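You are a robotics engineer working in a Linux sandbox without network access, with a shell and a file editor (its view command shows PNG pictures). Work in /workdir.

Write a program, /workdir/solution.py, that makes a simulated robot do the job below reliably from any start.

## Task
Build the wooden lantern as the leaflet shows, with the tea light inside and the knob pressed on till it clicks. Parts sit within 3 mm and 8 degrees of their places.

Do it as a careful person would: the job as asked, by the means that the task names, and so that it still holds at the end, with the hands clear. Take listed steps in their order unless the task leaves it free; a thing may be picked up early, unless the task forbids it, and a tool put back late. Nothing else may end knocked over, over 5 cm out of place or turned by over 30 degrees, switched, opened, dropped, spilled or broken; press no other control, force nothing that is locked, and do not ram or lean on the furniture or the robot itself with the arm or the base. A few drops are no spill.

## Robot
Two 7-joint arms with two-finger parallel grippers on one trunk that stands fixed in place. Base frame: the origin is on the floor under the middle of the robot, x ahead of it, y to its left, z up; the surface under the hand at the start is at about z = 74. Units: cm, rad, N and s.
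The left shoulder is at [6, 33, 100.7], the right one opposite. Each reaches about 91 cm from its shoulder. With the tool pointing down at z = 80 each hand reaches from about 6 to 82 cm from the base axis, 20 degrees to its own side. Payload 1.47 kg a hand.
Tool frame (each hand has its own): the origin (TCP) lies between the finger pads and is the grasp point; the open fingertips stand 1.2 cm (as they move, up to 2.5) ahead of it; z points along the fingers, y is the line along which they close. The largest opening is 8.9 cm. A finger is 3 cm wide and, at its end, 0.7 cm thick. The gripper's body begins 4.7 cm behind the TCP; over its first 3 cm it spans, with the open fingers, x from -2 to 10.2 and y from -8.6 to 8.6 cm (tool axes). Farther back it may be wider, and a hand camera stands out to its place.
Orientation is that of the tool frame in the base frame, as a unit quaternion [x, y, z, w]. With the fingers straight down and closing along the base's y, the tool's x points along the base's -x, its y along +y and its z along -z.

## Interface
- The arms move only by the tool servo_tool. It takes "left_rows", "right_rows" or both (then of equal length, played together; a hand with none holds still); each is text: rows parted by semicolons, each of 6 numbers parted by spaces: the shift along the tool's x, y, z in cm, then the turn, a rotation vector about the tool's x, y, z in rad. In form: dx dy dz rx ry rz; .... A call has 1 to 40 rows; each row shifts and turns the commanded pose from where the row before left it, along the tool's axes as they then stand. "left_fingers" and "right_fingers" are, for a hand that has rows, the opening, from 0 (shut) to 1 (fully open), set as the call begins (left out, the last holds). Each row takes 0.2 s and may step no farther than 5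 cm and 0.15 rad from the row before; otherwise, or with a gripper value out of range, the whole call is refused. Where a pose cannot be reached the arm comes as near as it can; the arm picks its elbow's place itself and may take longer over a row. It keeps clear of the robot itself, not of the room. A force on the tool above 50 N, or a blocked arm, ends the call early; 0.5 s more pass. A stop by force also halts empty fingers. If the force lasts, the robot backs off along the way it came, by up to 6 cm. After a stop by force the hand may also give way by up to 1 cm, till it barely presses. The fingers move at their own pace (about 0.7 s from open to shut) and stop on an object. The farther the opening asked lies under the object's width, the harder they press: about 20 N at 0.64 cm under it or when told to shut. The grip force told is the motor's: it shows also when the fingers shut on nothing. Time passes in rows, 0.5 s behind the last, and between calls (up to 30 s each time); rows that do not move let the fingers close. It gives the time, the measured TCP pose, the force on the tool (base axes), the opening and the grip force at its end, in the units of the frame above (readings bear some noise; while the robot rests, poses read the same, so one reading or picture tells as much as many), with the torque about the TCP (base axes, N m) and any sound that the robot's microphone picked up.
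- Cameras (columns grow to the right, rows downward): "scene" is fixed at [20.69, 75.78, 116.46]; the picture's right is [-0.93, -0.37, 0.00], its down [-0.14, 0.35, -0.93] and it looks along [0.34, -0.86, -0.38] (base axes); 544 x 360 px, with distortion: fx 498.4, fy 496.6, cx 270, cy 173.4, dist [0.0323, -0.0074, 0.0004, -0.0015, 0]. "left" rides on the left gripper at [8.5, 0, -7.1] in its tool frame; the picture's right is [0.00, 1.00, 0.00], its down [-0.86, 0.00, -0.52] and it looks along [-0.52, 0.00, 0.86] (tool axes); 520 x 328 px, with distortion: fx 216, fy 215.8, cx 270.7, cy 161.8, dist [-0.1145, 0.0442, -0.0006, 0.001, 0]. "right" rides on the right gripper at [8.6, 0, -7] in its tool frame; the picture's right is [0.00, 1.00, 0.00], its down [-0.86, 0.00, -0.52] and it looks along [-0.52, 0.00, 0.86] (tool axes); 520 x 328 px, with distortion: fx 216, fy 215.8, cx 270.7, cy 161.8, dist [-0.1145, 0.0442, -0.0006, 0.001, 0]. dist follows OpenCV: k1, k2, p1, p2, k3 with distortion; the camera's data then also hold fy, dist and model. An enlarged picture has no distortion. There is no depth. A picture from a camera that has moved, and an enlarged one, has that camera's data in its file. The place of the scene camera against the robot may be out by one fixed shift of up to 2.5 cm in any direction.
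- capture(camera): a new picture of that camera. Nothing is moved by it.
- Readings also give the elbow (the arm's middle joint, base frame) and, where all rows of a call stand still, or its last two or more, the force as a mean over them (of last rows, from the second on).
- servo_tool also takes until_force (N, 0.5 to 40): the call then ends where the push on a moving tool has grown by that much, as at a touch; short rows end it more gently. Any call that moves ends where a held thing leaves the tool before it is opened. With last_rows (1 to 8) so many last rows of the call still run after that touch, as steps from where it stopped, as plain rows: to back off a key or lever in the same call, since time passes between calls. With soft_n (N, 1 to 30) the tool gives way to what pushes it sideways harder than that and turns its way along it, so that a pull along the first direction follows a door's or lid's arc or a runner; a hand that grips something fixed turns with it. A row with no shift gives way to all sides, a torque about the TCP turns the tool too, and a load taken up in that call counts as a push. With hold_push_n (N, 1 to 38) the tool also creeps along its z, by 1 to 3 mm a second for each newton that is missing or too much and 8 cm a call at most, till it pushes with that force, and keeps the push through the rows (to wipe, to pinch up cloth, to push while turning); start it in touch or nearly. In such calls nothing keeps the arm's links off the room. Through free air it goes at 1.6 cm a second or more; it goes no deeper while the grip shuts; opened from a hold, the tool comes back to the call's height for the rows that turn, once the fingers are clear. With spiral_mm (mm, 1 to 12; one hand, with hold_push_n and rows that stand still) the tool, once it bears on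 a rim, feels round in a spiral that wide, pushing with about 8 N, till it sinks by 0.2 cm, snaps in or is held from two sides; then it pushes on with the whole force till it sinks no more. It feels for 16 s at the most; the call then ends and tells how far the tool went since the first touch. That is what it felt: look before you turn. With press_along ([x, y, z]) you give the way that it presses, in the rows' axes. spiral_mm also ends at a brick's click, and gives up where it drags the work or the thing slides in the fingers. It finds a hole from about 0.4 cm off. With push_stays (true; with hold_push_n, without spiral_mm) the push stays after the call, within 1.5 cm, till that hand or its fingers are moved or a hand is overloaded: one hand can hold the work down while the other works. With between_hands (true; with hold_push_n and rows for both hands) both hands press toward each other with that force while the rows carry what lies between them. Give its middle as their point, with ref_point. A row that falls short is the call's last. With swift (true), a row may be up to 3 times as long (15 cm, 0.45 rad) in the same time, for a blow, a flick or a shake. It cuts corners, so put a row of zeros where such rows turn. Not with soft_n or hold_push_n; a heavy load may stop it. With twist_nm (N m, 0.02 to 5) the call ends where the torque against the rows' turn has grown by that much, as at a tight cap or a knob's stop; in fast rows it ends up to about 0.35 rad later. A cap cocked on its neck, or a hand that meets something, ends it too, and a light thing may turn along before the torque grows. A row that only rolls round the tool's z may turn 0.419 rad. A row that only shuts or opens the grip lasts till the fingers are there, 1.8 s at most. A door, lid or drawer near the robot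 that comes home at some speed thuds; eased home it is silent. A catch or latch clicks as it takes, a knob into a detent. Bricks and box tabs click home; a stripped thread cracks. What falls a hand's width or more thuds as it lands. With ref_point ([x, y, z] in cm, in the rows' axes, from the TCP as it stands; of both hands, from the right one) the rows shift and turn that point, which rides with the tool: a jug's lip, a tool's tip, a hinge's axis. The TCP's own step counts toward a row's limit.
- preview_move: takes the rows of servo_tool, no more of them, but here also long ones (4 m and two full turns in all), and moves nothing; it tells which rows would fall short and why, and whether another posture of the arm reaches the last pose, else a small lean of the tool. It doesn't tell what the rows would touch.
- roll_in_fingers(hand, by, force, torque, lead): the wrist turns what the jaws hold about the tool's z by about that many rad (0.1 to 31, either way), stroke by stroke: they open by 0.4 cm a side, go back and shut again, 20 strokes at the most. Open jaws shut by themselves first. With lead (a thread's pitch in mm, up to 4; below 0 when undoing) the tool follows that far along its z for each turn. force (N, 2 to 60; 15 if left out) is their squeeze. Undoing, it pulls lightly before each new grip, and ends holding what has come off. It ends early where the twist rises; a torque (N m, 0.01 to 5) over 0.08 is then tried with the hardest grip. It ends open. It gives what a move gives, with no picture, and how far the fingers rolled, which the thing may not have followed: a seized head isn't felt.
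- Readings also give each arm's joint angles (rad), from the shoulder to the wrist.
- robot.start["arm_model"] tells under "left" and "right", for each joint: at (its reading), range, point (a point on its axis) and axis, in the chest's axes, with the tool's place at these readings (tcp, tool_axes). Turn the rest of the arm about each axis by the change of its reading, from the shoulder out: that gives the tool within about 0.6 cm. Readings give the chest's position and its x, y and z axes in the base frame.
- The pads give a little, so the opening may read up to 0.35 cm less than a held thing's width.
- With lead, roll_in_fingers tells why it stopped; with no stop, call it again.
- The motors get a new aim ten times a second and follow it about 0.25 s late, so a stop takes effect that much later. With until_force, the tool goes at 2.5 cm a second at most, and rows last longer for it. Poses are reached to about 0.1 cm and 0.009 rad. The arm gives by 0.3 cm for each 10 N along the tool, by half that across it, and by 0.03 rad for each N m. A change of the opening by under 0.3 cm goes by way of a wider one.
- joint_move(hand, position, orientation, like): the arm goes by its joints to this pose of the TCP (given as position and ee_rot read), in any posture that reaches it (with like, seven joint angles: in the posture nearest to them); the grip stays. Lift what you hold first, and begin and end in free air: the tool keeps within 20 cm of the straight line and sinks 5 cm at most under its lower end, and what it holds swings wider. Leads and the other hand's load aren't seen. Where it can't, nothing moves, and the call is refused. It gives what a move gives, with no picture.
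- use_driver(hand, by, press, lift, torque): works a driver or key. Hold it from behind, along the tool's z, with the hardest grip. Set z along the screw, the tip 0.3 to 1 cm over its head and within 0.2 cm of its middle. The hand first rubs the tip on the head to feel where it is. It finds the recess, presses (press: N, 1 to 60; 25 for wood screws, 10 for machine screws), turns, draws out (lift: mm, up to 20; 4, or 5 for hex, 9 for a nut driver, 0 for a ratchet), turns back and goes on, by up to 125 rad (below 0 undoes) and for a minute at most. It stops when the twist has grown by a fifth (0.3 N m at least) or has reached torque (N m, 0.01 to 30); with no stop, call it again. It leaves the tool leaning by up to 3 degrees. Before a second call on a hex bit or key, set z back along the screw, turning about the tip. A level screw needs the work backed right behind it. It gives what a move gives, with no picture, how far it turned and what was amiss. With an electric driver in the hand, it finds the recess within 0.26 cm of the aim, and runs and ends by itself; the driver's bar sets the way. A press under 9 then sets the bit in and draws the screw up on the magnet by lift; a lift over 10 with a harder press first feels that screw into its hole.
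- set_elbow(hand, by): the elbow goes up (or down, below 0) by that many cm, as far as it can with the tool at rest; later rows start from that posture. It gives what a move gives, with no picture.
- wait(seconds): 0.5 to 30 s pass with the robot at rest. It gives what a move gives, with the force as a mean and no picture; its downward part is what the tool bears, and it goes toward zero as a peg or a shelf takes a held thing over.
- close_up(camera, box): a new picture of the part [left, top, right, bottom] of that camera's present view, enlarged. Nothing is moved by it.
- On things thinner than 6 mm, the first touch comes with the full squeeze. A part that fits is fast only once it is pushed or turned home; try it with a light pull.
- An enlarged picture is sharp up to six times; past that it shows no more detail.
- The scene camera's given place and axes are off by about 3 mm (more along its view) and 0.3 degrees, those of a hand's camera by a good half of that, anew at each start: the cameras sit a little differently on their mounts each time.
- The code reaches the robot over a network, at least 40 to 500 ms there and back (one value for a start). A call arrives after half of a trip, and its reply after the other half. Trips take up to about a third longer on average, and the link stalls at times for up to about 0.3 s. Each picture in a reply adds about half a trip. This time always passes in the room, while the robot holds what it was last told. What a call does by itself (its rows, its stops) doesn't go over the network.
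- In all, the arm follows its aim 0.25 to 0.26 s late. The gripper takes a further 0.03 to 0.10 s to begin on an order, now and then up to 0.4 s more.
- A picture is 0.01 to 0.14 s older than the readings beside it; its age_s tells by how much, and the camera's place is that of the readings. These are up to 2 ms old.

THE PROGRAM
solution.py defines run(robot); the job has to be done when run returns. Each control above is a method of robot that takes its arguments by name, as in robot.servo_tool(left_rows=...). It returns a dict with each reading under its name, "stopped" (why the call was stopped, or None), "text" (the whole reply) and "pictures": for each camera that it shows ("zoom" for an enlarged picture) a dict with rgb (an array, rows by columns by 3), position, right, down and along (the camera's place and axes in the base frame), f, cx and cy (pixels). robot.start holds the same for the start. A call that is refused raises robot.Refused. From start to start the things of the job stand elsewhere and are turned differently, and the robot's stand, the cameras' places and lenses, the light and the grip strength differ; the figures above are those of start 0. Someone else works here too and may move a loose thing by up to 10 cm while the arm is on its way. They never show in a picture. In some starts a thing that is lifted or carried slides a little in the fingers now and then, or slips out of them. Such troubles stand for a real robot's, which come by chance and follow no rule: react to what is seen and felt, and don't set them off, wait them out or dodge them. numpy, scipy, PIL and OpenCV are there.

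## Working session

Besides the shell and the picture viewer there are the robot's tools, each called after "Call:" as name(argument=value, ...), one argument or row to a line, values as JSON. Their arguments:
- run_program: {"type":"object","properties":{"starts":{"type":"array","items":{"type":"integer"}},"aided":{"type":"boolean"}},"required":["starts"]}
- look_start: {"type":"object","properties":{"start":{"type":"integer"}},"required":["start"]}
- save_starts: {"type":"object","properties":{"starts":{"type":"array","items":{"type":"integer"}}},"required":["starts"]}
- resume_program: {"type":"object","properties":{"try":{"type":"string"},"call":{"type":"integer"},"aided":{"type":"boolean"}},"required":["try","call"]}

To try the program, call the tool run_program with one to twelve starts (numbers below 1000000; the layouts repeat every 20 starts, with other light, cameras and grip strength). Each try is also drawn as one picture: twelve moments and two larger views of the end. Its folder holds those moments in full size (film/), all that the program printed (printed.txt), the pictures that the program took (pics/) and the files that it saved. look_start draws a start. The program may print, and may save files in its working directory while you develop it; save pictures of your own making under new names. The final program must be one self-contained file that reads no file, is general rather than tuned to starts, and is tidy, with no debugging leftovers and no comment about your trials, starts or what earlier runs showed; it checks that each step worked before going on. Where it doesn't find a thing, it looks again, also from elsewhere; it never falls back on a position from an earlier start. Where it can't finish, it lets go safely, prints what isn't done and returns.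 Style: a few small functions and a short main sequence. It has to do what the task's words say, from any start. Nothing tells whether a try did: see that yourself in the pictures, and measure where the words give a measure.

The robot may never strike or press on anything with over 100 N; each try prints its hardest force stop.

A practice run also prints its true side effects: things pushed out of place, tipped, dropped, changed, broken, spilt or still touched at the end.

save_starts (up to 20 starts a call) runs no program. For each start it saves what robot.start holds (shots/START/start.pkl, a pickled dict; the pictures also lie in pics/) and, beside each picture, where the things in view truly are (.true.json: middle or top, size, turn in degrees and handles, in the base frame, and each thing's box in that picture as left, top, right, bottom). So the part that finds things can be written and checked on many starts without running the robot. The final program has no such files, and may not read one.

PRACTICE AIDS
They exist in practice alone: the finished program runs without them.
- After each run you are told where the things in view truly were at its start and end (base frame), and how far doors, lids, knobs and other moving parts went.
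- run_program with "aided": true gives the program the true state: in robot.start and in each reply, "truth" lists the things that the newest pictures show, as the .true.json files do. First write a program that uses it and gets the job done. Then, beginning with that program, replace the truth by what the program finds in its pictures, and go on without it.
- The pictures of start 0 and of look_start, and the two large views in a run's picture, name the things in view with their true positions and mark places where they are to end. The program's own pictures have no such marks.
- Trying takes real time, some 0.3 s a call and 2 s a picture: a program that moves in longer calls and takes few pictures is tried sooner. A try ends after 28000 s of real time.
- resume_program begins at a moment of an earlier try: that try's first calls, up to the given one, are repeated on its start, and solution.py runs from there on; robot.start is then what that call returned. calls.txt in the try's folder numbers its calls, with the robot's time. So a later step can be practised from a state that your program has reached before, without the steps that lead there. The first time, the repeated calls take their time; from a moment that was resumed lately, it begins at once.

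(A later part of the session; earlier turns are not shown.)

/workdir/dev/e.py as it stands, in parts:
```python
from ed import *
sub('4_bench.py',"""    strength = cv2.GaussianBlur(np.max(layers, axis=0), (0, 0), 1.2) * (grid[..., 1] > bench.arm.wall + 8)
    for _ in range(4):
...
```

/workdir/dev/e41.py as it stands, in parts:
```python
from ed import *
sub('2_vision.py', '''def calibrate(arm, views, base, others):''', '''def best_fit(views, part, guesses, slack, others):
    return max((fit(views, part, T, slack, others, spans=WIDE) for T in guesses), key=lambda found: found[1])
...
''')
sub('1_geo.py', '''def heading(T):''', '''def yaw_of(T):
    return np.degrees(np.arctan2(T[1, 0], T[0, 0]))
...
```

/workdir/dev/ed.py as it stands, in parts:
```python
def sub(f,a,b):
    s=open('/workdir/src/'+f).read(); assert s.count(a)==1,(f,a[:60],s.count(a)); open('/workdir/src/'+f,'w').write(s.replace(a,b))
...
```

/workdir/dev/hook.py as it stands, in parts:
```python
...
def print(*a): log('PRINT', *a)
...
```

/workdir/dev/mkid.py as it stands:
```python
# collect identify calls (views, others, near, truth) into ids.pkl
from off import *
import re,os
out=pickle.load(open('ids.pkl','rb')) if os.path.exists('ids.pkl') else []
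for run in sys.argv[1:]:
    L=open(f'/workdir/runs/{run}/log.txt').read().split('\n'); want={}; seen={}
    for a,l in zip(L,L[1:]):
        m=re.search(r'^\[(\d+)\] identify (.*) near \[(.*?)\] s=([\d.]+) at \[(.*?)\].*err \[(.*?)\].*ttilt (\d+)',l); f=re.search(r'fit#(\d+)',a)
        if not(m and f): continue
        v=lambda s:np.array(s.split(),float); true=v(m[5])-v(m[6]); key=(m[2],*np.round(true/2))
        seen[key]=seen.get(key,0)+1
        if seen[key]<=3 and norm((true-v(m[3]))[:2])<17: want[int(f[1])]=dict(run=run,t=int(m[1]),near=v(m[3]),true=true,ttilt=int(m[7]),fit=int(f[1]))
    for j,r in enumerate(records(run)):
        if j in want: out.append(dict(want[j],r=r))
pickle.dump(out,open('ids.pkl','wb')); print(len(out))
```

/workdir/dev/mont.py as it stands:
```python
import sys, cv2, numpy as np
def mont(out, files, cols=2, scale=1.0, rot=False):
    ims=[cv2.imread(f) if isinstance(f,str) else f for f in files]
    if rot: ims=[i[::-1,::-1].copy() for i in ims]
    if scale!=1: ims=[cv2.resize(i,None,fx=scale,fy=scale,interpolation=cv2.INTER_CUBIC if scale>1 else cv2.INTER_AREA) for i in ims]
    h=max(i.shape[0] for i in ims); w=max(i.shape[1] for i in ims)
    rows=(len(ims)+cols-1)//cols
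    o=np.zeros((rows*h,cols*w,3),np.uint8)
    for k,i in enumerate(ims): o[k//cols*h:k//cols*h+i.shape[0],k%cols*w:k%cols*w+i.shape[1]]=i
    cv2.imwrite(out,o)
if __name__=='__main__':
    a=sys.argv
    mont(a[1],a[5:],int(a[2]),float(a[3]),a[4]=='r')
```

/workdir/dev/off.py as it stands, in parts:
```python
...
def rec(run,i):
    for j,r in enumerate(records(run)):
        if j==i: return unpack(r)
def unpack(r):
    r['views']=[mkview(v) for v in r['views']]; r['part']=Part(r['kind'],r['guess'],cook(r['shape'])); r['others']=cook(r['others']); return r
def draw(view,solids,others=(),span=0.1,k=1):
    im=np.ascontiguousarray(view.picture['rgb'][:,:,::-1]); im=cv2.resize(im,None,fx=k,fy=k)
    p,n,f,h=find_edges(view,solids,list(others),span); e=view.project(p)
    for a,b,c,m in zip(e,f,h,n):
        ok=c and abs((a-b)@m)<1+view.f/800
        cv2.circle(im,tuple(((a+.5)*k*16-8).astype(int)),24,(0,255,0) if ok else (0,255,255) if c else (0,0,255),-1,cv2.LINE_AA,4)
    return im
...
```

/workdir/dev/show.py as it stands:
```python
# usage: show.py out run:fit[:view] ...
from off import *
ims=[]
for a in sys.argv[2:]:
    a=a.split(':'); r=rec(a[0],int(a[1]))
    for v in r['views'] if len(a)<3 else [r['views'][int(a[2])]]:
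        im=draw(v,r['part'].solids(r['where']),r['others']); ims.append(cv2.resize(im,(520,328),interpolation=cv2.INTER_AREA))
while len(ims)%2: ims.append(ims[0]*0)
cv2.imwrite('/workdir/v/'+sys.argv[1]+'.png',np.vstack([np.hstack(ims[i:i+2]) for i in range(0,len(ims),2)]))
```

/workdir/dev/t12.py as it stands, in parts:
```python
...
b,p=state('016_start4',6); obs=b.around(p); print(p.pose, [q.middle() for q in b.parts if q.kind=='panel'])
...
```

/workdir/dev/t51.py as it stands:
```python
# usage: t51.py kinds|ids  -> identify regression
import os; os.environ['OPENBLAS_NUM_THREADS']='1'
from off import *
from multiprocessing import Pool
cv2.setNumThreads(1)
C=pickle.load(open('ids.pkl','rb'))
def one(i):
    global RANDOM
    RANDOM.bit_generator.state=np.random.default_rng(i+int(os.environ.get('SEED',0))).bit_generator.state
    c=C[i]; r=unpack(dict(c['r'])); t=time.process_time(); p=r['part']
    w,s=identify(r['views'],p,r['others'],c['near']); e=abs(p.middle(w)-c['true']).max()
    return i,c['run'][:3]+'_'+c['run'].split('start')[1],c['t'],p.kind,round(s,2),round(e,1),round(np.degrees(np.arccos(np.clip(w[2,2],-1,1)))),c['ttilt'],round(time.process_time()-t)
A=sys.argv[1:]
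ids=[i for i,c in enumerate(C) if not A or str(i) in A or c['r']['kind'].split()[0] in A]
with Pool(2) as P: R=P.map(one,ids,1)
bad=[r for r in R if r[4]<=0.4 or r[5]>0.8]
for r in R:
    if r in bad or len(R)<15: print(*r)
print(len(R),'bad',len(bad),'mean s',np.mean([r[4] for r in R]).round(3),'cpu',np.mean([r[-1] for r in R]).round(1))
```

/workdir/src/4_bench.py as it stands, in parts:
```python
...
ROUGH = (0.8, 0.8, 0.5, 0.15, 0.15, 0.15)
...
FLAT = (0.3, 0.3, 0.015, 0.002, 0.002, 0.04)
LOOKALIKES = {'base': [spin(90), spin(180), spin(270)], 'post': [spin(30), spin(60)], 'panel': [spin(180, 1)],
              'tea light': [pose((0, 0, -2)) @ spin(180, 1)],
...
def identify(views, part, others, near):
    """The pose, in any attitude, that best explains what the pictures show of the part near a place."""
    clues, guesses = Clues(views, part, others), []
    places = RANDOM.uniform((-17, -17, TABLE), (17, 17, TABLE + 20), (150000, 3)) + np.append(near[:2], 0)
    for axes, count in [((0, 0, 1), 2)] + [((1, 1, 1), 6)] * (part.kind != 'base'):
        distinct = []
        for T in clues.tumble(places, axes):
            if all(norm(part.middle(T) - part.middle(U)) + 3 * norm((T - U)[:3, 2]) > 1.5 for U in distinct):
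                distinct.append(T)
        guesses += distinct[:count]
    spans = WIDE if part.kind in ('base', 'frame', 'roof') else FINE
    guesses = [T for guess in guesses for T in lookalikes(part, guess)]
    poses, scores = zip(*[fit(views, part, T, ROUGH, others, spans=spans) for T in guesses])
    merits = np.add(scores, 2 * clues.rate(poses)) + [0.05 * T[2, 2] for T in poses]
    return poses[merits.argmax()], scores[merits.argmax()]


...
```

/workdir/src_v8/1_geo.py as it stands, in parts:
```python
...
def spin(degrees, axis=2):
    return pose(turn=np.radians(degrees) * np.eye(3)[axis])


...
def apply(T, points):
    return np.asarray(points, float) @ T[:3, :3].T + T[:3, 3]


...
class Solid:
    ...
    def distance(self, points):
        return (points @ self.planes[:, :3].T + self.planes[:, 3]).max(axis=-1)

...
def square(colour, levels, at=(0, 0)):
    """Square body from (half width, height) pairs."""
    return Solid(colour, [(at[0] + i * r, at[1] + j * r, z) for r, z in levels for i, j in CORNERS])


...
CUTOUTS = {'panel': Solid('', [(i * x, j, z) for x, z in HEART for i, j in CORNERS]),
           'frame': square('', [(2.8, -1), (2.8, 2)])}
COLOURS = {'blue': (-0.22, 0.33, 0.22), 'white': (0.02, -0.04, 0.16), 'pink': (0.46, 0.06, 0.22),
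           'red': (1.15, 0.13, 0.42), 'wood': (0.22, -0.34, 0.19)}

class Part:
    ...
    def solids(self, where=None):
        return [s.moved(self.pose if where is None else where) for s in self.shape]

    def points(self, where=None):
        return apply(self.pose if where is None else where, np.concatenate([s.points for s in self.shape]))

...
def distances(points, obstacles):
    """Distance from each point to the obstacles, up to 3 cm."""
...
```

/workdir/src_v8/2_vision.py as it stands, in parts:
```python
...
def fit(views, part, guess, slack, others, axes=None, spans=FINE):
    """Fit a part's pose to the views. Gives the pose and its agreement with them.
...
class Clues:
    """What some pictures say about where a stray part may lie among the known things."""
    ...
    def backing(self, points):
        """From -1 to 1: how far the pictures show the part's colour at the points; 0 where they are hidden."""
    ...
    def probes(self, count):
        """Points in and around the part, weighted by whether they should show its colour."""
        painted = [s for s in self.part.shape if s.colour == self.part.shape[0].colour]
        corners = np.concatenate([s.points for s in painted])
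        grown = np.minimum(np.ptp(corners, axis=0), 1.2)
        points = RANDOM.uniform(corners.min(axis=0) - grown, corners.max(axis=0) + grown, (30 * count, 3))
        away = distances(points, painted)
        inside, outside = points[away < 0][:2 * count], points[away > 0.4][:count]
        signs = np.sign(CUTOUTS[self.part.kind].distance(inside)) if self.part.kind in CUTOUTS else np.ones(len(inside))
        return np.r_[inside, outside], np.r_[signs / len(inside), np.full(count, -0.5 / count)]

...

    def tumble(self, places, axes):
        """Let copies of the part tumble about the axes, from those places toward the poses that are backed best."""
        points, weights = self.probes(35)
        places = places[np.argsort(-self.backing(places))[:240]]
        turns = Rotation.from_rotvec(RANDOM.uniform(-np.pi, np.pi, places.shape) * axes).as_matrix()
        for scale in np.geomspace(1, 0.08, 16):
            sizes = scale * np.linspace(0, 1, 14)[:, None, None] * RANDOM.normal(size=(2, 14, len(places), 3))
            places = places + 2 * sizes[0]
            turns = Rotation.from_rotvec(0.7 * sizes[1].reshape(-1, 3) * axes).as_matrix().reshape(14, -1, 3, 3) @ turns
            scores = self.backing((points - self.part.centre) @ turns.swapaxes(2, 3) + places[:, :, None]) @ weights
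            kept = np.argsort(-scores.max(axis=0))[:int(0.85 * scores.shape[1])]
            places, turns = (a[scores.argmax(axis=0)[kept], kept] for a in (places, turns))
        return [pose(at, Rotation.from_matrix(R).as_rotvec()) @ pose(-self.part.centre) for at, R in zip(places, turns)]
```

```bash
cd /workdir; awk -F'[][]' '$2>=1180 && $2<=2400' runs/036_start66/log.txt | grep -v "fit#.*identify" | cut -c1-210; echo; awk -F'[][]' '$2>=860 && $2<=1150' runs/036_start67/log.txt | cut -c1-210
```

```text
[1182] DROP roof [ 64.14 -13.97  93.92]
[1187] PRINT Trying again: the roof slipped out of the fingers
[1196]  fit#111 call 569 examine roof r s=0.05 d=[-0.72 -1.16  0.16] [-2.5  4.1 -5.4] at [ 63.39 -15.15  94.04] tilt 5 err [-3.81 10.45 16.64] tyaw -160.0 ttilt 134
[1213] identify roof near [ 64.11 -13.99  93.88] s=0.19 at [ 69.11 -24.99  78.34] z [ 0.91  0.34 -0.24] err [1.91 0.61 0.94] tyaw -160.0 ttilt 134 cpu 4
[1261] identify roof near [ 62.4 -23.   74. ] s=0.09 at [ 69.62 -25.94  80.39] z [0.97 0.22 0.11] err [ 2.42 -0.34  2.99] tyaw -160.0 ttilt 134 cpu 5
[1290] identify roof near [ 88.  -15.4  74. ] s=0.14 at [ 89.1  -14.64  80.29] z [-0.85 -0.12  0.51] err [21.9  10.96  2.89] tyaw -160.0 ttilt 134 cpu 4
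[1320] identify roof near [78.  34.6 74. ] s=0.12 at [76.68 39.1  75.  ] z [-0.39 -0.69 -0.61] err [ 9.48 64.7  -2.4 ] tyaw -160.0 ttilt 134 cpu 5
[1345] identify roof near [74.8 46.2 74. ] s=0.21 at [74.42 40.81 79.2 ] z [-0.62 -0.54  0.57] err [ 7.22 66.41  1.8 ] tyaw -160.0 ttilt 134 cpu 5
[1345] PRINT Putting off: the roof is not to be found
[1366]  fit#117 call 642 examine roof r s=0.03 d=[-0.78 -0.32  0.11] [-4.5 -0.9 -6.9] at [ 63.32 -14.31  93.99] tilt 5 err [-3.88 11.29 16.59] tyaw -160.0 ttilt 134
[1383] identify roof near [ 64.11 -13.99  93.88] s=0.35 at [ 68.48 -25.27  77.85] z [ 0.86  0.31 -0.41] err [1.28 0.33 0.45] tyaw -160.0 ttilt 134 cpu 5
[1430] identify roof near [ 62.4 -23.   74. ] s=0.17 at [ 69.07 -24.57  78.92] z [ 0.89  0.44 -0.1 ] err [1.87 1.03 1.52] tyaw -160.0 ttilt 134 cpu 4
[1458] identify roof near [72.  41.8 74. ] s=0.16 at [76.53 39.26 79.07] z [-0.38 -0.6   0.71] err [ 9.33 64.86  1.67] tyaw -160.0 ttilt 134 cpu 4
[1483] identify roof near [75.2 53.4 74. ] s=0.14 at [85.71 37.26 77.13] z [ 0.01 -0.37  0.93] err [18.51 62.86 -0.27] tyaw -160.0 ttilt 134 cpu 5
[1483] PRINT Putting off: the roof is not to be found
[1503]  fit#122 call 704 examine roof r s=0.03 d=[-0.88 -0.36  0.23] [-1.2  1.1 -7.4] at [ 63.23 -14.35  94.11] tilt 2 err [-3.97 11.25 16.71] tyaw -160.0 ttilt 134
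[1520] identify roof near [ 64.11 -13.99  93.88] s=0.72 at [ 67.26 -25.67  77.34] z [ 0.68  0.25 -0.69] err [ 0.06 -0.07 -0.06] tyaw -160.0 ttilt 134 cpu 3
[1536]  fit#124 call 719 examine roof r s=0.85 d=[-0.04  0.02  0.  ] [-0.5  0.2 -0.2] at [ 67.23 -25.65  77.35] tilt 134 err [ 0.03 -0.05 -0.05] tyaw -160.0 ttilt 134
[1545]  fit#125 call 723 refit_lantern base r s=0.91 d=[-0.    0.06  0.06] [-0.1  0.2  0. ] at [65.08 -6.46 75.85] tilt 0 err [0.08 0.04 0.05] tyaw -89.0 ttilt 0
[1545] plan roof r w0 cost 227 rest pick [ 67 -35  77] yaw 180 lean 0 [54 -2  0 48  2] put [ 67 -30  77] yaw 180 lean 0 [54  3  0 48 -3] call 723
[1560]   stop 726 shove/transfer/transfer [67.22, -35.04, 77.42] [0.9, -0.1, -0.5] stopped in row 14 (right hand): the force on the tool changed by as much as was asked; the commanded pose now lies on the row's
[1577]  fit#126 call 735 examine roof r s=0.85 d=[-0.02 -0.07 -0.09] [-0.2  0.6  0.6] at [ 67.23 -20.72  77.36] tilt 134 err [ 0.03 -0.02 -0.04] tyaw -160.0 ttilt 134
[1586]  fit#127 call 739 refit_lantern base r s=0.85 d=[-0.   -0.04  0.04] [-0.1  0.2  0. ] at [65.07 -6.5  75.83] tilt 0 err [ 0.07 -0.    0.03] tyaw -89.0 ttilt 0
[1586] plan roof r w0 cost 227 rest pick [ 72 -19  77] yaw 195 lean 0 [60 12  0 58  3] put [ 68 -21  77] yaw 195 lean 0 [55 11  0 50  3] call 739
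[1623]  fit#128 call 750 examine roof r s=0.98 d=[ 0.28  0.08 -0.11] [-0.3  0.7 -3.4] at [ 62.67 -21.91  77.35] tilt 134 err [ 0.07 -0.01 -0.05] tyaw -163.0 ttilt 134
[1633]  fit#129 call 754 refit_lantern base r s=0.79 d=[0.03 0.02 0.05] [-0.1  0.2  0. ] at [65.1  -6.48 75.84] tilt 0 err [0.1  0.02 0.04] tyaw -89.0 ttilt 0
[1633] plan roof r w0 cost 231 rest pick [ 54 -19  77] yaw 75 lean 0 [  42   16    0   35 -121] put [ 58 -21  77] yaw 75 lean 0 [  46   13    0   39 -118] call 754
[1653]   stop 757 shove/transfer/transfer [53.5, -19.48, 77.43] [0.9, 0.6, 0.3] stopped in row 14 (right hand): the force on the tool changed by as much as was asked; the commanded pose now lies on the row's li
[1672]  fit#130 call 765 examine roof r s=0.15 d=[-0.68  0.17  0.24] [  3.3  -3.9 -16. ] at [ 66.81 -23.05  77.69] tilt 129 err [0.71 0.65 0.29] tyaw 169.0 ttilt 134
[1688] identify roof near [ 67.49 -23.23  77.46] s=0.81 at [ 66.12 -23.7   77.36] z [ 0.71 -0.13 -0.69] err [ 0.02  0.   -0.04] tyaw 169.0 ttilt 134 cpu 4
[1704]  fit#132 call 779 examine roof r s=0.95 d=[-0.    0.01  0.02] [ 0.1  0.1 -0.1] at [ 66.11 -23.69  77.38] tilt 134 err [ 0.01  0.01 -0.02] tyaw 169.0 ttilt 134
[1713]  fit#133 call 783 refit_lantern base r s=0.91 d=[-0.04  0.    0.02] [-0.1  0.2  0. ] at [65.06 -6.48 75.81] tilt 0 err [0.06 0.02 0.01] tyaw -89.0 ttilt 0
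[1713] plan roof r w0 cost 230 rest pick [ 57 -26  77] yaw 105 lean 0 [ 44   8   0  36 -83] put [ 62 -25  77] yaw 105 lean 0 [ 49   8   0  42 -84] call 783
[1735]   stop 787 shove/transfer/transfer [61.19, -24.99, 77.42] [0.2, 0.5, 0.3] stopped in row 14 (right hand): the force on the tool changed by as much as was asked; the commanded pose now lies on the row's l
[1749]  fit#134 call 794 examine roof r s=0.16 d=[-1.58 -0.64 -0.95] [-9.8 -0.5 10.3] at [ 69.37 -23.05  76.51] tilt 131 err [ 0.87 -0.65 -0.89] tyaw -172.0 ttilt 134
[1766] identify roof near [ 70.95 -22.41  77.46] s=0.83 at [ 68.58 -22.4   77.35] z [ 0.73  0.09 -0.68] err [ 0.08  0.   -0.05] tyaw -172.0 ttilt 134 cpu 4
[1782]  fit#136 call 808 examine roof r s=0.98 d=[-0.08 -0.02  0.01] [-0.2  1.   0.4] at [ 68.5  -22.42  77.36] tilt 134 err [ 0.   -0.02 -0.04] tyaw -172.0 ttilt 134
[1792]  fit#137 call 812 refit_lantern base r s=0.92 d=[0.01 0.   0.05] [-0.1  0.2 -0. ] at [65.06 -6.48 75.84] tilt 0 err [0.06 0.02 0.04] tyaw -89.0 ttilt 0
[1792] plan roof r w0 cost 236 rest pick [ 75 -24  77] yaw 165 lean 0 [ 62   7   0  62 -23] put [ 70 -23  77] yaw 165 lean 0 [ 57   9   0  53 -24] call 812
[1811]   stop 815 shove/transfer/transfer [74.65, -24.09, 77.42] [0.3, -0.1, 0.5] stopped in row 14 (right hand): the force on the tool changed by as much as was asked; the commanded pose now lies on the row's 
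[1828]  fit#138 call 823 examine roof r s=0.99 d=[ 1.37 -0.19 -0.06] [  0.1   0.6 -20.6] at [ 65.05 -21.3   77.39] tilt 134 err [ 0.05  0.   -0.01] tyaw 167.0 ttilt 134
[1837]  fit#139 call 827 refit_lantern base r s=0.90 d=[0.01 0.01 0.03] [-0.   0.2  0. ] at [65.07 -6.47 75.82] tilt 0 err [0.07 0.03 0.02] tyaw -89.0 ttilt 0
[1837] plan roof r w1.35 cost 227 rest pick [ 63 -27  79] yaw 235 lean -41 [ 59 -14  41  93  88] put [ 47 -33  84] yaw 209 lean 29 [ 42  24  39  76 -26] call 827
[1847]  fit#140 call 830 take roof r s=0.86 d=[ 0.07 -0.06 -0.01] [0.1 0.1 0.3] at [ 65.12 -21.36  77.45] tilt 133 err [ 0.12 -0.06  0.05] tyaw 167.0 ttilt 134
[1868]   stop 840 travel/set_down/transfer [47.35, -33.02, 86.17] [0.4, 0.4, -0.4] stopped in row 3 (right hand): the force on the tool changed by as much as was asked; the commanded pose now lies on the row's 
[1876] PRINT Trying again: the right arm was stopped on its way: stopped in row 3 (right hand): the force on the tool changed by as much as was asked; the commanded pose now lies on the row's line, as far along
[1884]  fit#141 call 847 examine roof r s=0.06 d=[-0.42  0.44 -0.51] [0.1 6.4 0.4] at [ 64.65 -20.87  80.72] tilt 139 err [1.45 0.03 3.32] tyaw -166.0 ttilt 134
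[1900] identify roof near [ 65.07 -21.31  81.22] s=0.19 at [ 65.49 -21.92  79.63] z [ 0.56 -0.83  0.01] err [ 2.29 -1.02  2.23] tyaw -166.0 ttilt 134 cpu 5
[1946] identify roof near [ 58.4 -19.   74. ] s=0.15 at [ 61.   -23.    80.23] z [-0.18 -0.97  0.17] err [-2.2  -2.1   2.83] tyaw -166.0 ttilt 134 cpu 5
[1975] identify roof near [ 88. -15.  74.] s=0.37 at [ 90.39 -15.5   80.03] z [-0.84 -0.17  0.51] err [27.19  5.4   2.63] tyaw -166.0 ttilt 134 cpu 5
[2003] identify roof near [75.2 36.6 74. ] s=0.14 at [76.27 39.59 74.68] z [-0.32 -0.71 -0.62] err [13.07 60.49 -2.72] tyaw -166.0 ttilt 134 cpu 5
[2031] identify roof near [73.2 48.6 74. ] s=0.16 at [85.08 36.65 77.44] z [-0.01 -0.39  0.92] err [21.88 57.55  0.04] tyaw -166.0 ttilt 134 cpu 5
[2031] PRINT Putting off: the roof is not to be found
[2050]  fit#147 call 917 examine roof r s=0.06 d=[-0.44  0.3  -0.5 ] [-0.4  7.9  0.9] at [ 64.63 -21.01  80.72] tilt 141 err [ 1.43 -0.11  3.32] tyaw -166.0 ttilt 134
[2066] identify roof near [ 65.07 -21.31  81.22] s=0.23 at [ 63.84 -22.66  80.57] z [ 0.29 -0.96 -0.01] err [ 0.64 -1.76  3.17] tyaw -166.0 ttilt 134 cpu 4
[2114] identify roof near [ 58.4 -17.8  74. ] s=0.18 at [ 63.88 -22.88  78.25] z [ 0.25 -0.95 -0.17] err [ 0.68 -1.98  0.85] tyaw -166.0 ttilt 134 cpu 5
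[2143] identify roof near [ 88.  -15.8  74. ] s=0.19 at [ 90.59 -16.75  80.54] z [-0.69 -0.26  0.68] err [27.39  4.15  3.14] tyaw -166.0 ttilt 134 cpu 5
[2172] identify roof near [78.  34.6 74. ] s=0.15 at [74.99 38.99 78.84] z [-0.6  -0.7   0.39] err [11.79 59.89  1.44] tyaw -166.0 ttilt 134 cpu 6
[2199] identify roof near [73.6 45.8 74. ] s=0.12 at [76.14 38.85 75.83] z [-0.35 -0.84 -0.42] err [12.94 59.75 -1.57] tyaw -166.0 ttilt 134 cpu 5
[2199] PRINT Putting off: the roof is not to be found
[2220]  fit#153 call 987 examine roof r s=0.05 d=[-0.65 -0.02 -0.59] [-2.7  8.  -6.5] at [ 64.42 -21.33  80.63] tilt 140 err [ 1.22 -0.43  3.23] tyaw -166.0 ttilt 134
[2236] identify roof near [ 65.07 -21.31  81.22] s=0.85 at [ 63.19 -20.87  77.37] z [ 0.18 -0.7  -0.69] err [-0.01  0.03 -0.03] tyaw -166.0 ttilt 134 cpu 5
[2254]  fit#155 call 1002 examine roof r s=0.89 d=[ 0.04 -0.03  0.03] [ 0.1 -0.3  0.1] at [ 63.23 -20.9   77.4 ] tilt 134 err [ 0.03  0.   -0.  ] tyaw -166.0 ttilt 134
[2264]  fit#156 call 1006 refit_lantern base r s=0.92 d=[ 0.   -0.    0.04] [-0.1  0.2 -0. ] at [65.07 -6.47 75.83] tilt 0 err [0.07 0.03 0.03] tyaw -89.0 ttilt 0
[2264] plan roof r w1.35 cost 187 rest pick [ 64 -24  83] yaw 194 lean -0 [56 -6 32 76 38] put [ 61 -32  84] yaw 180 lean 0 [ 51  17  35  71 -41] call 1006
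[2271]  fit#157 call 1009 take roof r s=0.78 d=[ 0.06 -0.02 -0.01] [ 0.1  0.  -0.6] at [ 63.29 -20.92  77.45] tilt 133 err [ 0.09 -0.02  0.05] tyaw -166.0 ttilt 134
[2287]   stop 1016 set_down/transfer/transfer [60.77, -31.74, 85.47] [-0.2, -0.2, 0.2] stopped in row 4 (right hand): the force on the tool changed by as much as was asked; the commanded pose now lies on the ro
[2300]  fit#158 call 1022 examine roof r s=0.03 d=[0.09 0.07 0.01] [-0.1  0.9 -0.5] at [ 60.89 -37.38  82.13] tilt 45 err [ 0.19 -6.78  4.13] tyaw -180.0 ttilt 0
[2317] identify roof near [ 60.8  -37.45  82.13] s=0.92 at [ 60.79 -30.49  78.11] z [-0.    0.02  1.  ] err [0.09 0.11 0.11] tyaw -180.0 ttilt 0 cpu 5
[2333]  fit#160 call 1036 examine roof r s=0.83 d=[-0.   -0.1  -0.04] [1.  0.2 0. ] at [ 60.78 -30.6   78.07] tilt 0 err [0.08 0.   0.07] tyaw -180.0 ttilt 0
[2343]  fit#161 call 1040 refit_lantern base r s=0.91 d=[0.02 0.01 0.03] [-0.1  0.2 -0. ] at [65.08 -6.47 75.82] tilt 0 err [0.08 0.03 0.02] tyaw -89.0 ttilt 0
[2343] plan roof r w3.0 cost 1 seat pick [ 61 -31  81] yaw 180 lean -8 [44  3  0 33 -3] put [65 -6 94] yaw 181 lean -7 [ 57  25   3  62 -26] call 1040
[2349]  fit#162 call 1043 take roof r s=0.95 d=[-0.02 -0.01 -0.  ] [-0. -0.  0.] at [ 60.76 -30.61  78.02] tilt 0 err [ 0.06 -0.01  0.02] tyaw -180.0 ttilt 0
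[2358]   stop 1048 cross/travel/enter [61.88, -23.56, 92.28] [0.2, -0.2, 1.7] stopped in row 9 (right hand): the held thing left the tool; the commanded pose is now the measured one
[2361] PRINT Trying again: the roof slipped out of the fingers
[2369]  fit#163 call 1054 examine roof r s=0.19 d=[-1.42 -0.46 -0.57] [ -4.5 -28.1   4.3] at [ 60.65 -24.02  88.37] tilt 29 err [ 0.25  2.98 10.37] tyaw -177.0 ttilt 0
[2386] identify roof near [ 62.07 -23.56  88.94] s=0.79 at [ 60.45 -26.92  78.09] z [-0.    0.01  1.  ] err [0.05 0.08 0.09] tyaw -177.0 ttilt 0 cpu 4

[868] DROP roof [ 49.46 -15.85  94.05]
[872] PRINT Trying again: the roof slipped out of the fingers
[880]  fit#89 call 487 examine roof r s=0.09 d=[ 0.25 -0.8   0.49] [-6.3  5.6  2.9] at [ 49.7  -16.67  94.52] tilt 8 err [ 0.5   6.13 17.12] tyaw -179.0 ttilt 134
[896]  fit#90 call 497 identify roof r s=0.15 d=[ 5.12  0.88 -0.83] [ 91.2 -12.4  54.1] at [ 51.92 -24.06  79.22] tilt 88 err [ 2.72 -1.26  1.82] tyaw -179.0 ttilt 134 of 8 first 0.08
[896] identify roof near [ 49.45 -15.86  94.03] s=0.12 at [ 48.65 -25.37  79.76] z [-0.11 -0.99  0.05] err [-0.55 -2.57  2.36] tyaw -179.0 ttilt 134 cpu 5
[944]  fit#91 call 520 identify roof r s=0.25 d=[ 3.78  0.62 -3.19] [ 99.8  79.9 -21.6] at [ 50.77 -22.8   77.91] tilt 126 err [1.57 0.   0.51] tyaw -179.0 ttilt 134 of 8 first 0.12
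[944] identify roof near [ 53.6 -19.   74. ] s=0.10 at [ 52.26 -23.98  81.01] z [ 0.62 -0.78 -0.05] err [ 3.06 -1.18  3.61] tyaw -179.0 ttilt 134 cpu 5
[971]  fit#92 call 530 identify roof r s=0.21 d=[0.75 0.01 0.39] [ 89.3 -47.3  80.9] at [ 51.57 -23.83  81.3 ] tilt 90 err [ 2.37 -1.03  3.9 ] tyaw -179.0 ttilt 134 of 8 first 0.03
[971] identify roof near [ 70. -15.  74.] s=0.21 at [ 51.57 -23.83  81.3 ] z [ 0.42 -0.91  0.  ] err [ 2.37 -1.03  3.9 ] tyaw -179.0 ttilt 134 cpu 5
[999]  fit#93 call 543 identify roof l s=0.10 d=[-15.27  -1.37  -0.58] [131.6 -14.2 -23.3] at [63.38 33.07 75.59] tilt 130 err [14.18 55.87 -1.81] tyaw -179.0 ttilt 134 of 8 first 0.07
[999] identify roof near [66.8 29.  74. ] s=0.10 at [63.38 33.07 75.59] z [-0.36 -0.67 -0.65] err [14.18 55.87 -1.81] tyaw -179.0 ttilt 134 cpu 5
[1022]  fit#94 call 552 identify roof l s=0.16 d=[-0.18 -0.08  0.38] [ 0.3 -1.4  7.9] at [70.38 32.91 76.58] tilt 1 err [21.18 55.71 -0.82] tyaw -179.0 ttilt 134 of 8 first 0.16
[1022] identify roof near [57.6 37.  74. ] s=0.10 at [69.11 30.66 76.57] z [ 0.02 -0.7   0.72] err [19.91 53.46 -0.83] tyaw -179.0 ttilt 134 cpu 5
[1022] PRINT Putting off: the roof is not to be found
[1041]  fit#95 call 559 examine roof r s=0.08 d=[ 0.27 -0.88  0.15] [-6.8  6.7  2.7] at [ 49.71 -16.74  94.18] tilt 9 err [ 0.51  6.06 16.78] tyaw -179.0 ttilt 134
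[1057]  fit#96 call 569 identify roof r s=0.16 d=[-0.47  1.03 -1.19] [  -9.5 -126.7  105.1] at [ 48.44 -24.16  79.38] tilt 100 err [-0.76 -1.36  1.98] tyaw -179.0 ttilt 134 of 8 first 0.10
[1057] identify roof near [ 49.45 -15.86  94.03] s=0.14 at [ 49.14 -24.94  80.74] z [-0.04 -0.99  0.13] err [-0.06 -2.14  3.34] tyaw -179.0 ttilt 134 cpu 5
[1100]  fit#97 call 592 identify roof r s=0.83 d=[ 0.    0.57 -4.63] [124.7  53.4 -21.8] at [ 49.2  -22.74  77.37] tilt 134 err [ 0.    0.06 -0.03] tyaw -179.0 ttilt 134 of 7 first 0.09
[1100] identify roof near [ 53.2 -22.6  74. ] s=0.83 at [ 49.2  -22.74  77.37] z [ 0.01 -0.72 -0.69] err [ 0.    0.06 -0.03] tyaw -179.0 ttilt 134 cpu 5
[1117]  fit#98 call 597 examine roof r s=0.95 d=[ 0.02 -0.01  0.04] [-0.  -0.2  0.1] at [ 49.22 -22.76  77.41] tilt 134 err [0.02 0.04 0.01] tyaw -179.0 ttilt 134
[1125]  fit#99 call 602 refit_lantern base r s=0.94 d=[-0.02  0.06  0.07] [ 0.1  0.1 -0.1] at [ 49.97 -11.5   75.86] tilt 0 err [-0.03  0.1   0.06] tyaw -90.0 ttilt 0
[1125] plan roof r w1.35 cost 187 rest pick [ 49 -26  83] yaw 181 lean -0 [39 -9 39 59 45] put [ 56 -35  84] yaw 180 lean 0 [ 46  15  37  67 -43] call 602
[1131]  fit#100 call 605 take roof r s=0.79 d=[-0.03  0.06 -0.01] [0.2 0.  0.8] at [ 49.19 -22.7   77.4 ] tilt 133 err [-0.01  0.1  -0.  ] tyaw -179.0 ttilt 134
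[1149]   stop 614 set_down/transfer/transfer [56.01, -34.82, 85.21] [-1.0, 0.3, 0.4] stopped in row 6 (right hand): the force on the tool changed by as much as was asked; the commanded pose now lies on the row'
```

```bash
cd /workdir/dev; python3 show.py a 036_start67:90; python3 mkid.py 036_start65 036_start66 036_start67 036_start68 036_start69 036_start71 036_start72 036_start73
```

```text
282
```

View /workdir/v/a.png

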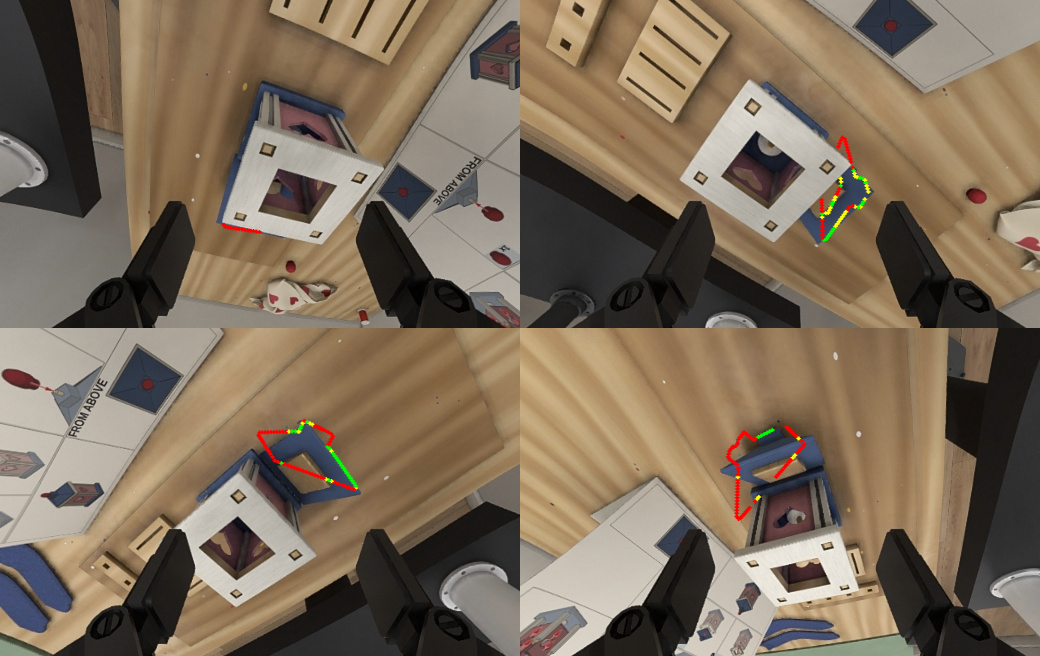

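```bash
cd /workdir/dev; python3 - <<'E'
import pickle
C=pickle.load(open('ids.pkl','rb'))
print([(i,c['run'][-2:],c['r']['kind'][:4],c['ttilt']) for i,c in enumerate(C) if i>=246])
import collections
print(collections.Counter((c['r']['kind'],c['ttilt']) for c in C if c['r']['kind'] in('roof','knob','tea light','frame')))
E
time python3 t51.py roof
```

```text
[(246, '65', 'post', 0), (247, '65', 'pane', 90), (248, '65', 'pane', 91), (249, '66', 'post', 90), (250, '66', 'pane', 98), (251, '66', 'roof', 134), (252, '66', 'roof', 134), (253, '66', 'roof', 134), (254, '66', 'roof', 134), (255, '66', 'roof', 134), (256, '66', 'roof', 134), (257, '66', 'roof', 0), (258, '66', 'roof', 0), (259, '67', 'pane', 90), (260, '67', 'roof', 134), (261, '67', 'roof', 134), (262, '67', 'roof', 0), (263, '67', 'roof', 0), (264, '67', 'knob', 90), (265, '68', 'tea ', 0), (266, '68', 'post', 72), (267, '68', 'post', 11), (268, '68', 'knob', 0), (269, '69', 'post', 90), (270, '69', 'pane', 90), (271, '69', 'roof', 0), (272, '71', 'roof', 124), (273, '71', 'roof', 124), (274, '71', 'roof', 124), (275, '71', 'roof', 0), (276, '72', 'pane', 99), (277, '72', 'fram', 0), (278, '73', 'tea ', 0), (279, '73', 'pane', 78), (280, '73', 'pane', 0), (281, '73', 'roof', 0)]
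Counter({('roof', 0): 26, ('roof', 134): 9, ('frame', 0): 7, ('tea light', 0): 7, ('knob', 0): 5, ('knob', 90): 4, ('roof', 124): 3, ('frame', 180): 2, ('roof', 8): 2, ('knob', 180): 2, ('roof', 138): 1, ('roof', 53): 1, ('frame', 8): 1, ('roof', 1): 1, ('roof', 129): 1, ('roof', 12): 1})
252 036_66 1261 roof 0.17 1.9 96 134 5
256 036_66 1946 roof 0.15 3.3 87 134 5
260 036_67 896 roof 0.12 2.0 99 134 4
261 036_67 944 roof 0.18 1.6 104 134 5
273 036_71 799 roof 0.12 2.7 77 124 5
274 036_71 824 roof 0.22 1.7 123 124 5
45 bad 6 mean s 0.789 cpu 4.6
real	1m45.415s
user	3m19.121s
sys	0m4.335s
```

```bash
cd /workdir/dev; python3 - <<'E'
from ed import *
sub('2_vision.py','''    def tumble(self, places, axes):
        """Let copies of the part tumble about the axes, from those places toward the poses that are backed best."""
''','''    def tumble(self, places, tilt, axes):
        """Let tilted copies of the part tumble about the axes, from those places toward the best backed poses."""
''')
sub('2_vision.py','''places.shape) * axes).as_matrix()
''','''places.shape) * axes).as_matrix()
        turns = turns @ spin(tilt, 0)[:3, :3]
''')
sub('4_bench.py','''    for axes, count in [((0, 0, 1), 2)] + [((1, 1, 1), 6)] * (part.kind != 'base'):
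        distinct = []
        for T in clues.tumble(places, axes):
''','''    level = [(tilt, (0, 0, 1), 2) for tilt in [0] + FALLEN.get(part.kind, [])]
    for tilt, axes, count in level + [(0, (1, 1, 1), 6)] * (part.kind != 'base'):
        distinct = []
        for T in clues.tumble(places, tilt, axes):
''')
sub('4_bench.py','''LOOKALIKES = {''','''FALLEN = {'tea light': [90], 'post': [90], 'panel': [90], 'roof': [134]}
LOOKALIKES = {''')
E
time python3 t51.py roof
```

```text
252 036_66 1261 roof 0.11 2.6 94 134 6
256 036_66 1946 roof 0.17 2.8 80 134 6
260 036_67 896 roof 0.18 1.7 103 134 6
261 036_67 944 roof 0.17 3.9 75 134 6
272 036_71 754 roof 0.09 9.5 93 124 6
274 036_71 824 roof 0.21 1.8 125 124 6
45 bad 6 mean s 0.784 cpu 6.0
real	2m20.008s
user	4m26.311s
sys	0m5.006s
```

```bash
cd /workdir/dev; cat > t53.py <<'E'
from off import *
C=pickle.load(open('ids.pkl','rb'))
ims=[]
for i,good in ((252,('036_start66',124)),(256,('036_start66',155)),(260,('036_start67',98)),(261,('036_start67',98))):
    c=C[i]; r=unpack(dict(c['r'])); p=r['part']; T=rec(*good)['where']; cl=Clues(r['views'],p,r['others'])
    w,s=identify(r['views'],p,r['others'],c['near'])
    pts,wt=cl.probes(400)
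    f=lambda T:[(cl.backing(apply(T,pts))@np.maximum(wt,0)).round(2),(cl.backing(apply(T,pts))@np.minimum(wt,0)).round(2)]
    print(i,'true',f(T),round(fit(r['views'],p,T,ROUGH,r['others'])[1],2),'found',f(w),round(s,2))
    if i in (252,261):
      for v,(m,d) in zip(r['views'],cl.maps): ims+=[cv2.resize(a,(260,164),interpolation=cv2.INTER_AREA) for a in (draw(v,p.solids(T),r['others']),cv2.cvtColor(np.uint8(127+127*m),cv2.COLOR_GRAY2BGR))]
cv2.imwrite('/workdir/v/a.png',np.vstack([np.hstack(ims[i:i+4]) for i in range(0,16,4)]))
E
python3 t53.py
```

```text
252 true [np.float64(0.07), np.float64(0.14)] 0.84 found [np.float64(0.36), np.float64(0.24)] 0.17
256 true [np.float64(0.1), np.float64(0.16)] 0.85 found [np.float64(0.18), np.float64(0.31)] 0.07
260 true [np.float64(0.08), np.float64(0.12)] 0.71 found [np.float64(0.1), np.float64(0.13)] 0.71
261 true [np.float64(0.15), np.float64(0.13)] 0.88 found [np.float64(0.16), np.float64(0.15)] 0.88
```

View /workdir/v/a.png

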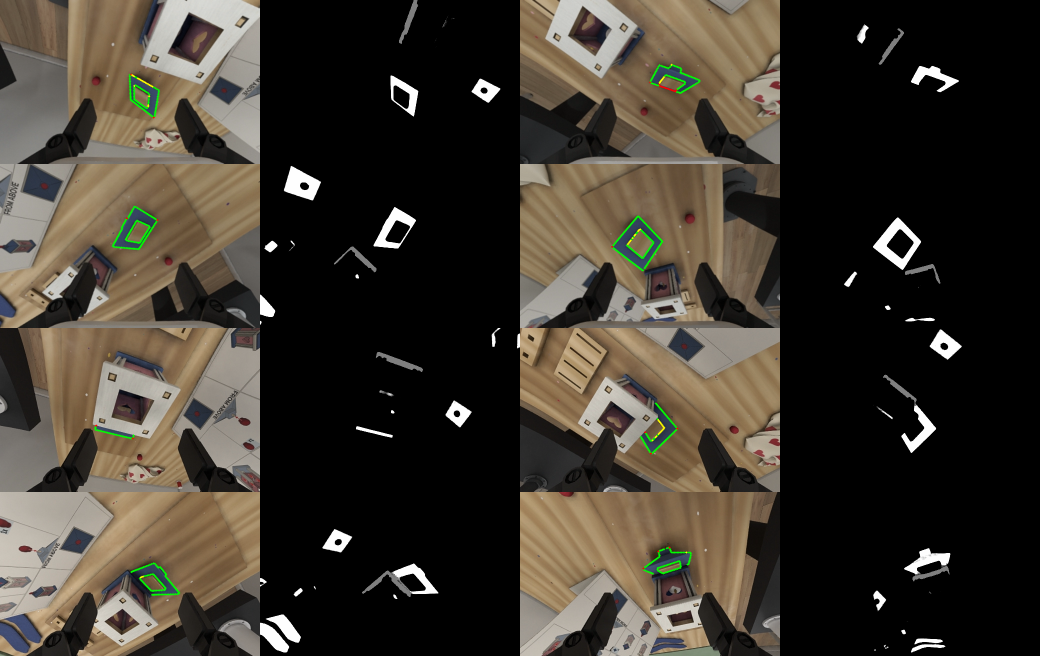

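```bash
cd /workdir/dev; grep -n CUTOUTS ../src/*.py; python3 - <<'E'
from ed import *
sub('1_geo.py','''           'frame': square('', [(2.8, -1), (2.8, 2)])}
''','''           'frame': square('', [(2.8, -1), (2.8, 2)])}
BEHIND_PLUG = square('', [(3.3, 0), (3.3, 3.6)])
''')
sub('2_vision.py','''        away = distances(points, painted)
        inside, outside''','''        points = points[BEHIND_PLUG.distance(points) > 0] if self.part.kind == 'roof' else points
        away = distances(points, painted)
        inside, outside''')
E
time python3 t51.py roof
```

```text
../src/1_geo.py:148:CUTOUTS = {'panel': Solid('', [(i * x, j, z) for x, z in HEART for i, j in CORNERS]),
../src/2_vision.py:270:        signs = np.sign(CUTOUTS[self.part.kind].distance(inside)) if self.part.kind in CUTOUTS else np.ones(len(inside))
45 bad 0 mean s 0.875 cpu 6.6
real	2m32.170s
user	4m47.929s
sys	0m5.288s
```

```bash
cd /workdir/dev; (SEED=1000 python3 t51.py 251 252 253 254 255 256 260 261 272 273 274; python3 t51.py panel tea post) > t51.txt 2>&1 &
cd /workdir; awk -F'[][]' '$2>=1340 && $2<=1811' runs/036_start67/log.txt | grep -v "fit#.*identify" | cut -c1-200; awk -F'[][]' '$2>=1000' runs/036_start67/log.txt | grep -c .; head -30 runs/036_start67/log.txt | grep knob | cut -c1-200
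```

```text
[1345]  fit#117 call 713 examine knob r s=0.04 d=[-0.03 -0.59 -0.01] [156.4  37.   62.5] at [ 52.87 -18.59  96.56] tilt 137 err [-9.63 -3.79 21.36] tyaw 89.0 ttilt 90 of 20 first 0.02
[1369] identify knob near [ 52.89 -18.    96.57] s=0.91 at [ 62.56 -14.63  75.13] z [-0.69  0.17  0.71] err [ 0.06  0.17 -0.07] tyaw 89.0 ttilt 90 cpu 22
[1401]  fit#119 call 729 examine knob r s=1.00 d=[-0.04 -0.06  0.1 ] [ -63.4    9.7 -154.9] at [ 62.52 -14.69  75.24] tilt 90 err [0.02 0.11 0.04] tyaw 89.0 ttilt 90 of 20 first 0.50
[1415] PRINT Putting off: the knob is hard to take where it lies
[1415]  fit#120 call 735 refit_lantern base r s=0.82 d=[-0.    0.01  0.05] [ 0.1  0.1 -0. ] at [ 49.97 -11.33  75.85] tilt 0 err [-0.03  0.17  0.05] tyaw -89.0 ttilt 0
[1424]  fit#121 call 740 examine knob r s=1.00 d=[-0.    0.01 -0.02] [-1.1 -0.6  0.3] at [ 62.51 -14.68  75.22] tilt 89 err [0.01 0.12 0.02] tyaw 89.0 ttilt 90 of 20 first 1.00
[1438] PRINT Putting off: the knob is hard to take where it lies
[1438]  fit#122 call 746 refit_lantern base r s=0.88 d=[ 0.03 -0.01  0.03] [0.1 0.1 0. ] at [ 50.   -11.34  75.83] tilt 0 err [-0.    0.16  0.03] tyaw -89.0 ttilt 0
[1458]  fit#123 call 751 examine knob r s=1.00 d=[ 0.02 -0.    0.03] [-1.  -0.4 -0. ] at [ 62.53 -14.69  75.27] tilt 90 err [0.03 0.11 0.07] tyaw 89.0 ttilt 90 of 20 first 1.00
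[1471]  fit#124 call 757 refit_lantern base r s=0.90 d=[ 0.01 -0.    0.06] [0.  0.1 0. ] at [ 50.01 -11.34  75.85] tilt 0 err [0.01 0.16 0.05] tyaw -89.0 ttilt 0
[1471] plan knob r w0 cost 255 rest pick [ 63 -11  77] yaw 90 lean 0 [  53   21    0   47 -111] put [ 63 -21  77] yaw 90 lean 0 [  50   12    0   43 -102] call 757
[1528]  fit#125 call 769 examine knob r s=1.00 d=[-0.1   0.55  0.09] [-4.2  0.   8.5] at [ 62.43 -24.13  75.32] tilt 90 err [0.03 0.07 0.12] tyaw 98.0 ttilt 90 of 20 first 1.00
[1542]  fit#126 call 775 refit_lantern base r s=0.81 d=[-0.03  0.01  0.06] [ 0.1  0.1 -0. ] at [ 49.98 -11.33  75.86] tilt 0 err [-0.02  0.17  0.06] tyaw -89.0 ttilt 0
[1542] plan knob r w2.48 cost 142 rest pick [ 62 -24  77] yaw 188 lean -15 [43  9  1 17 -2] put [ 56 -33  78] yaw 180 lean -15 [36  1  0 12 -1] call 775
[1564]  fit#127 call 778 take knob r s=1.00 d=[-0.03 -0.01  0.01] [-0.   0.   0.1] at [ 62.4  -24.14  75.24] tilt 90 err [0.   0.06 0.04] tyaw 98.0 ttilt 90
[1567]   stop 779 take/transfer/transfer [62.2, -24.12, 77.55] [1.1, -0.8, 0.8] stopped in row 8 (right hand): the force on the tool changed by as much as was asked; the commanded pose now lies on the
[1570] PRINT Trying again: the hand met something on its way to the knob
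[1578]  fit#128 call 786 examine knob r s=1.00 d=[ 0.02 -0.01  0.01] [-0.1 -1.1  0.1] at [ 62.42 -24.15  75.25] tilt 89 err [0.02 0.05 0.05] tyaw 98.0 ttilt 90 of 20 first 1.00
[1592]  fit#129 call 792 refit_lantern base r s=0.91 d=[ 0.02 -0.02  0.06] [0.  0.1 0. ] at [ 49.99 -11.35  75.85] tilt 0 err [-0.01  0.15  0.05] tyaw -89.0 ttilt 0
[1592] plan knob l w2.48 cost 198 rest pick [ 62 -24  77] yaw 188 lean -52 [ 64 -56  47  53  96] put [37 10 78] yaw 45 lean -52 [  40  -14   35   70 -153] call 792
[1632]  fit#130 call 800 take knob l s=0.99 d=[-0.09 -0.18  0.  ] [ 0.  -0.  -0.4] at [ 62.33 -24.33  75.24] tilt 90 err [-0.07 -0.13  0.04] tyaw 98.0 ttilt 90
[1665]  fit#131 call 815 examine knob l s=0.99 d=[ 0.06  0.1  -0.04] [-2.  -3.8 -0.6] at [36.06  9.58 76.1 ] tilt 91 err [-0.04 -0.12 -0.  ] tyaw -45.0 ttilt 90 of 20 first 0.99
[1683]  fit#132 call 823 refit_lantern base r s=0.86 d=[-0.01  0.01  0.05] [ 0.1  0.1 -0. ] at [ 49.98 -11.33  75.84] tilt 0 err [-0.02  0.17  0.04] tyaw -89.0 ttilt 0
[1683] plan knob l w2.48 cost 103 rest pick [35  9 78] yaw 44 lean 38 [ 34 -57  38  49 -39] put [37 11 78] yaw 45 lean -52 [  41  -13   35   71 -154] call 823
[1714]  fit#133 call 828 take knob l s=1.00 d=[-0.05 -0.05 -0.  ] [-0.   0.   0.2] at [36.    9.52 76.12] tilt 90 err [-0.1  -0.18  0.02] tyaw -45.0 ttilt 90
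[1732]   stop 837 set_down/transfer/transfer [37.21, 10.66, 77.61] [0.1, 0.2, 0.0] stopped in row 13 (left hand): the force on the tool changed by as much as was asked; the commanded pose now lies on 
[1751]  fit#134 call 847 examine knob l s=1.00 d=[-0.05 -0.08 -0.37] [-0.3 -0.3 -0.1] at [35.97  9.39 76.15] tilt 0 err [-0.03 -0.11 -0.05] tyaw -56.0 ttilt 0 of 20 first 1.00
[1771]  fit#135 call 855 refit_lantern base r s=0.88 d=[-0.   -0.01  0.06] [0.1 0.1 0. ] at [ 49.97 -11.34  75.85] tilt 0 err [-0.03  0.16  0.05] tyaw -89.0 ttilt 0
[1771] plan knob r w2.48 cost 3 seat pick [36  9 78] yaw 182 lean 15 [ 49  50  10  54 -39] put [ 50 -11  96] yaw 201 lean 15 [53 26  1 84 -4] call 855
[1778]  fit#136 call 858 take knob r s=0.98 d=[0.06 0.19 0.01] [ 0.   0.  -1.9] at [36.03  9.58 76.2 ] tilt 0 err [0.03 0.08 0.  ] tyaw -56.0 ttilt 0
[1790]  fit#137 call 866 take_aim knob r s=0.91 d=[-0.1   0.07  0.06] [-0.1  0.4 -0. ] at [ 49.95 -11.33  97.15] tilt 0 err [ 0.05  0.07 -0.05] tyaw -36.0 ttilt 1
[1790]  fit#138 call 866 take_aim base r s=0.93 d=[ 0.03  0.01 -0.01] [-0.   0.1 -0.1] at [ 50.   -11.33  75.84] tilt 0 err [0.   0.17 0.04] tyaw -89.0 ttilt 0
[1800]   SOUND snap 873 press_home/seat_load/transfer
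[1811]  fit#139 call 880 examine knob r s=0.96 d=[-0.02 -0.06 -0.06] [ 0.9 -2.9  0.9] at [ 50.06 -11.39  94.08] tilt 3 err [ 0.06  0.11 -0.02] tyaw -36.0 ttilt 0 of 20 first 0.96
[1811]  fit#140 call 880 examine base r s=0.99 d=[-0.01 -0.04  0.01] [ 0. -0. -0.] at [ 49.99 -11.37  75.85] tilt 0 err [-0.01  0.13  0.05] tyaw -89.0 ttilt 0
[1811] PRINT The lantern is built.
77
[109]  fit#2 call 53 examine knob r s=1.00 d=[-0.05  0.18 -0.95] [ 0.2 -0.1 -2.3] at [ 64.75 -45.02  75.25] tilt 0 err [-0.05  0.08 -0.05] tyaw -151.0 ttilt 0 of 20 first 1.00
```

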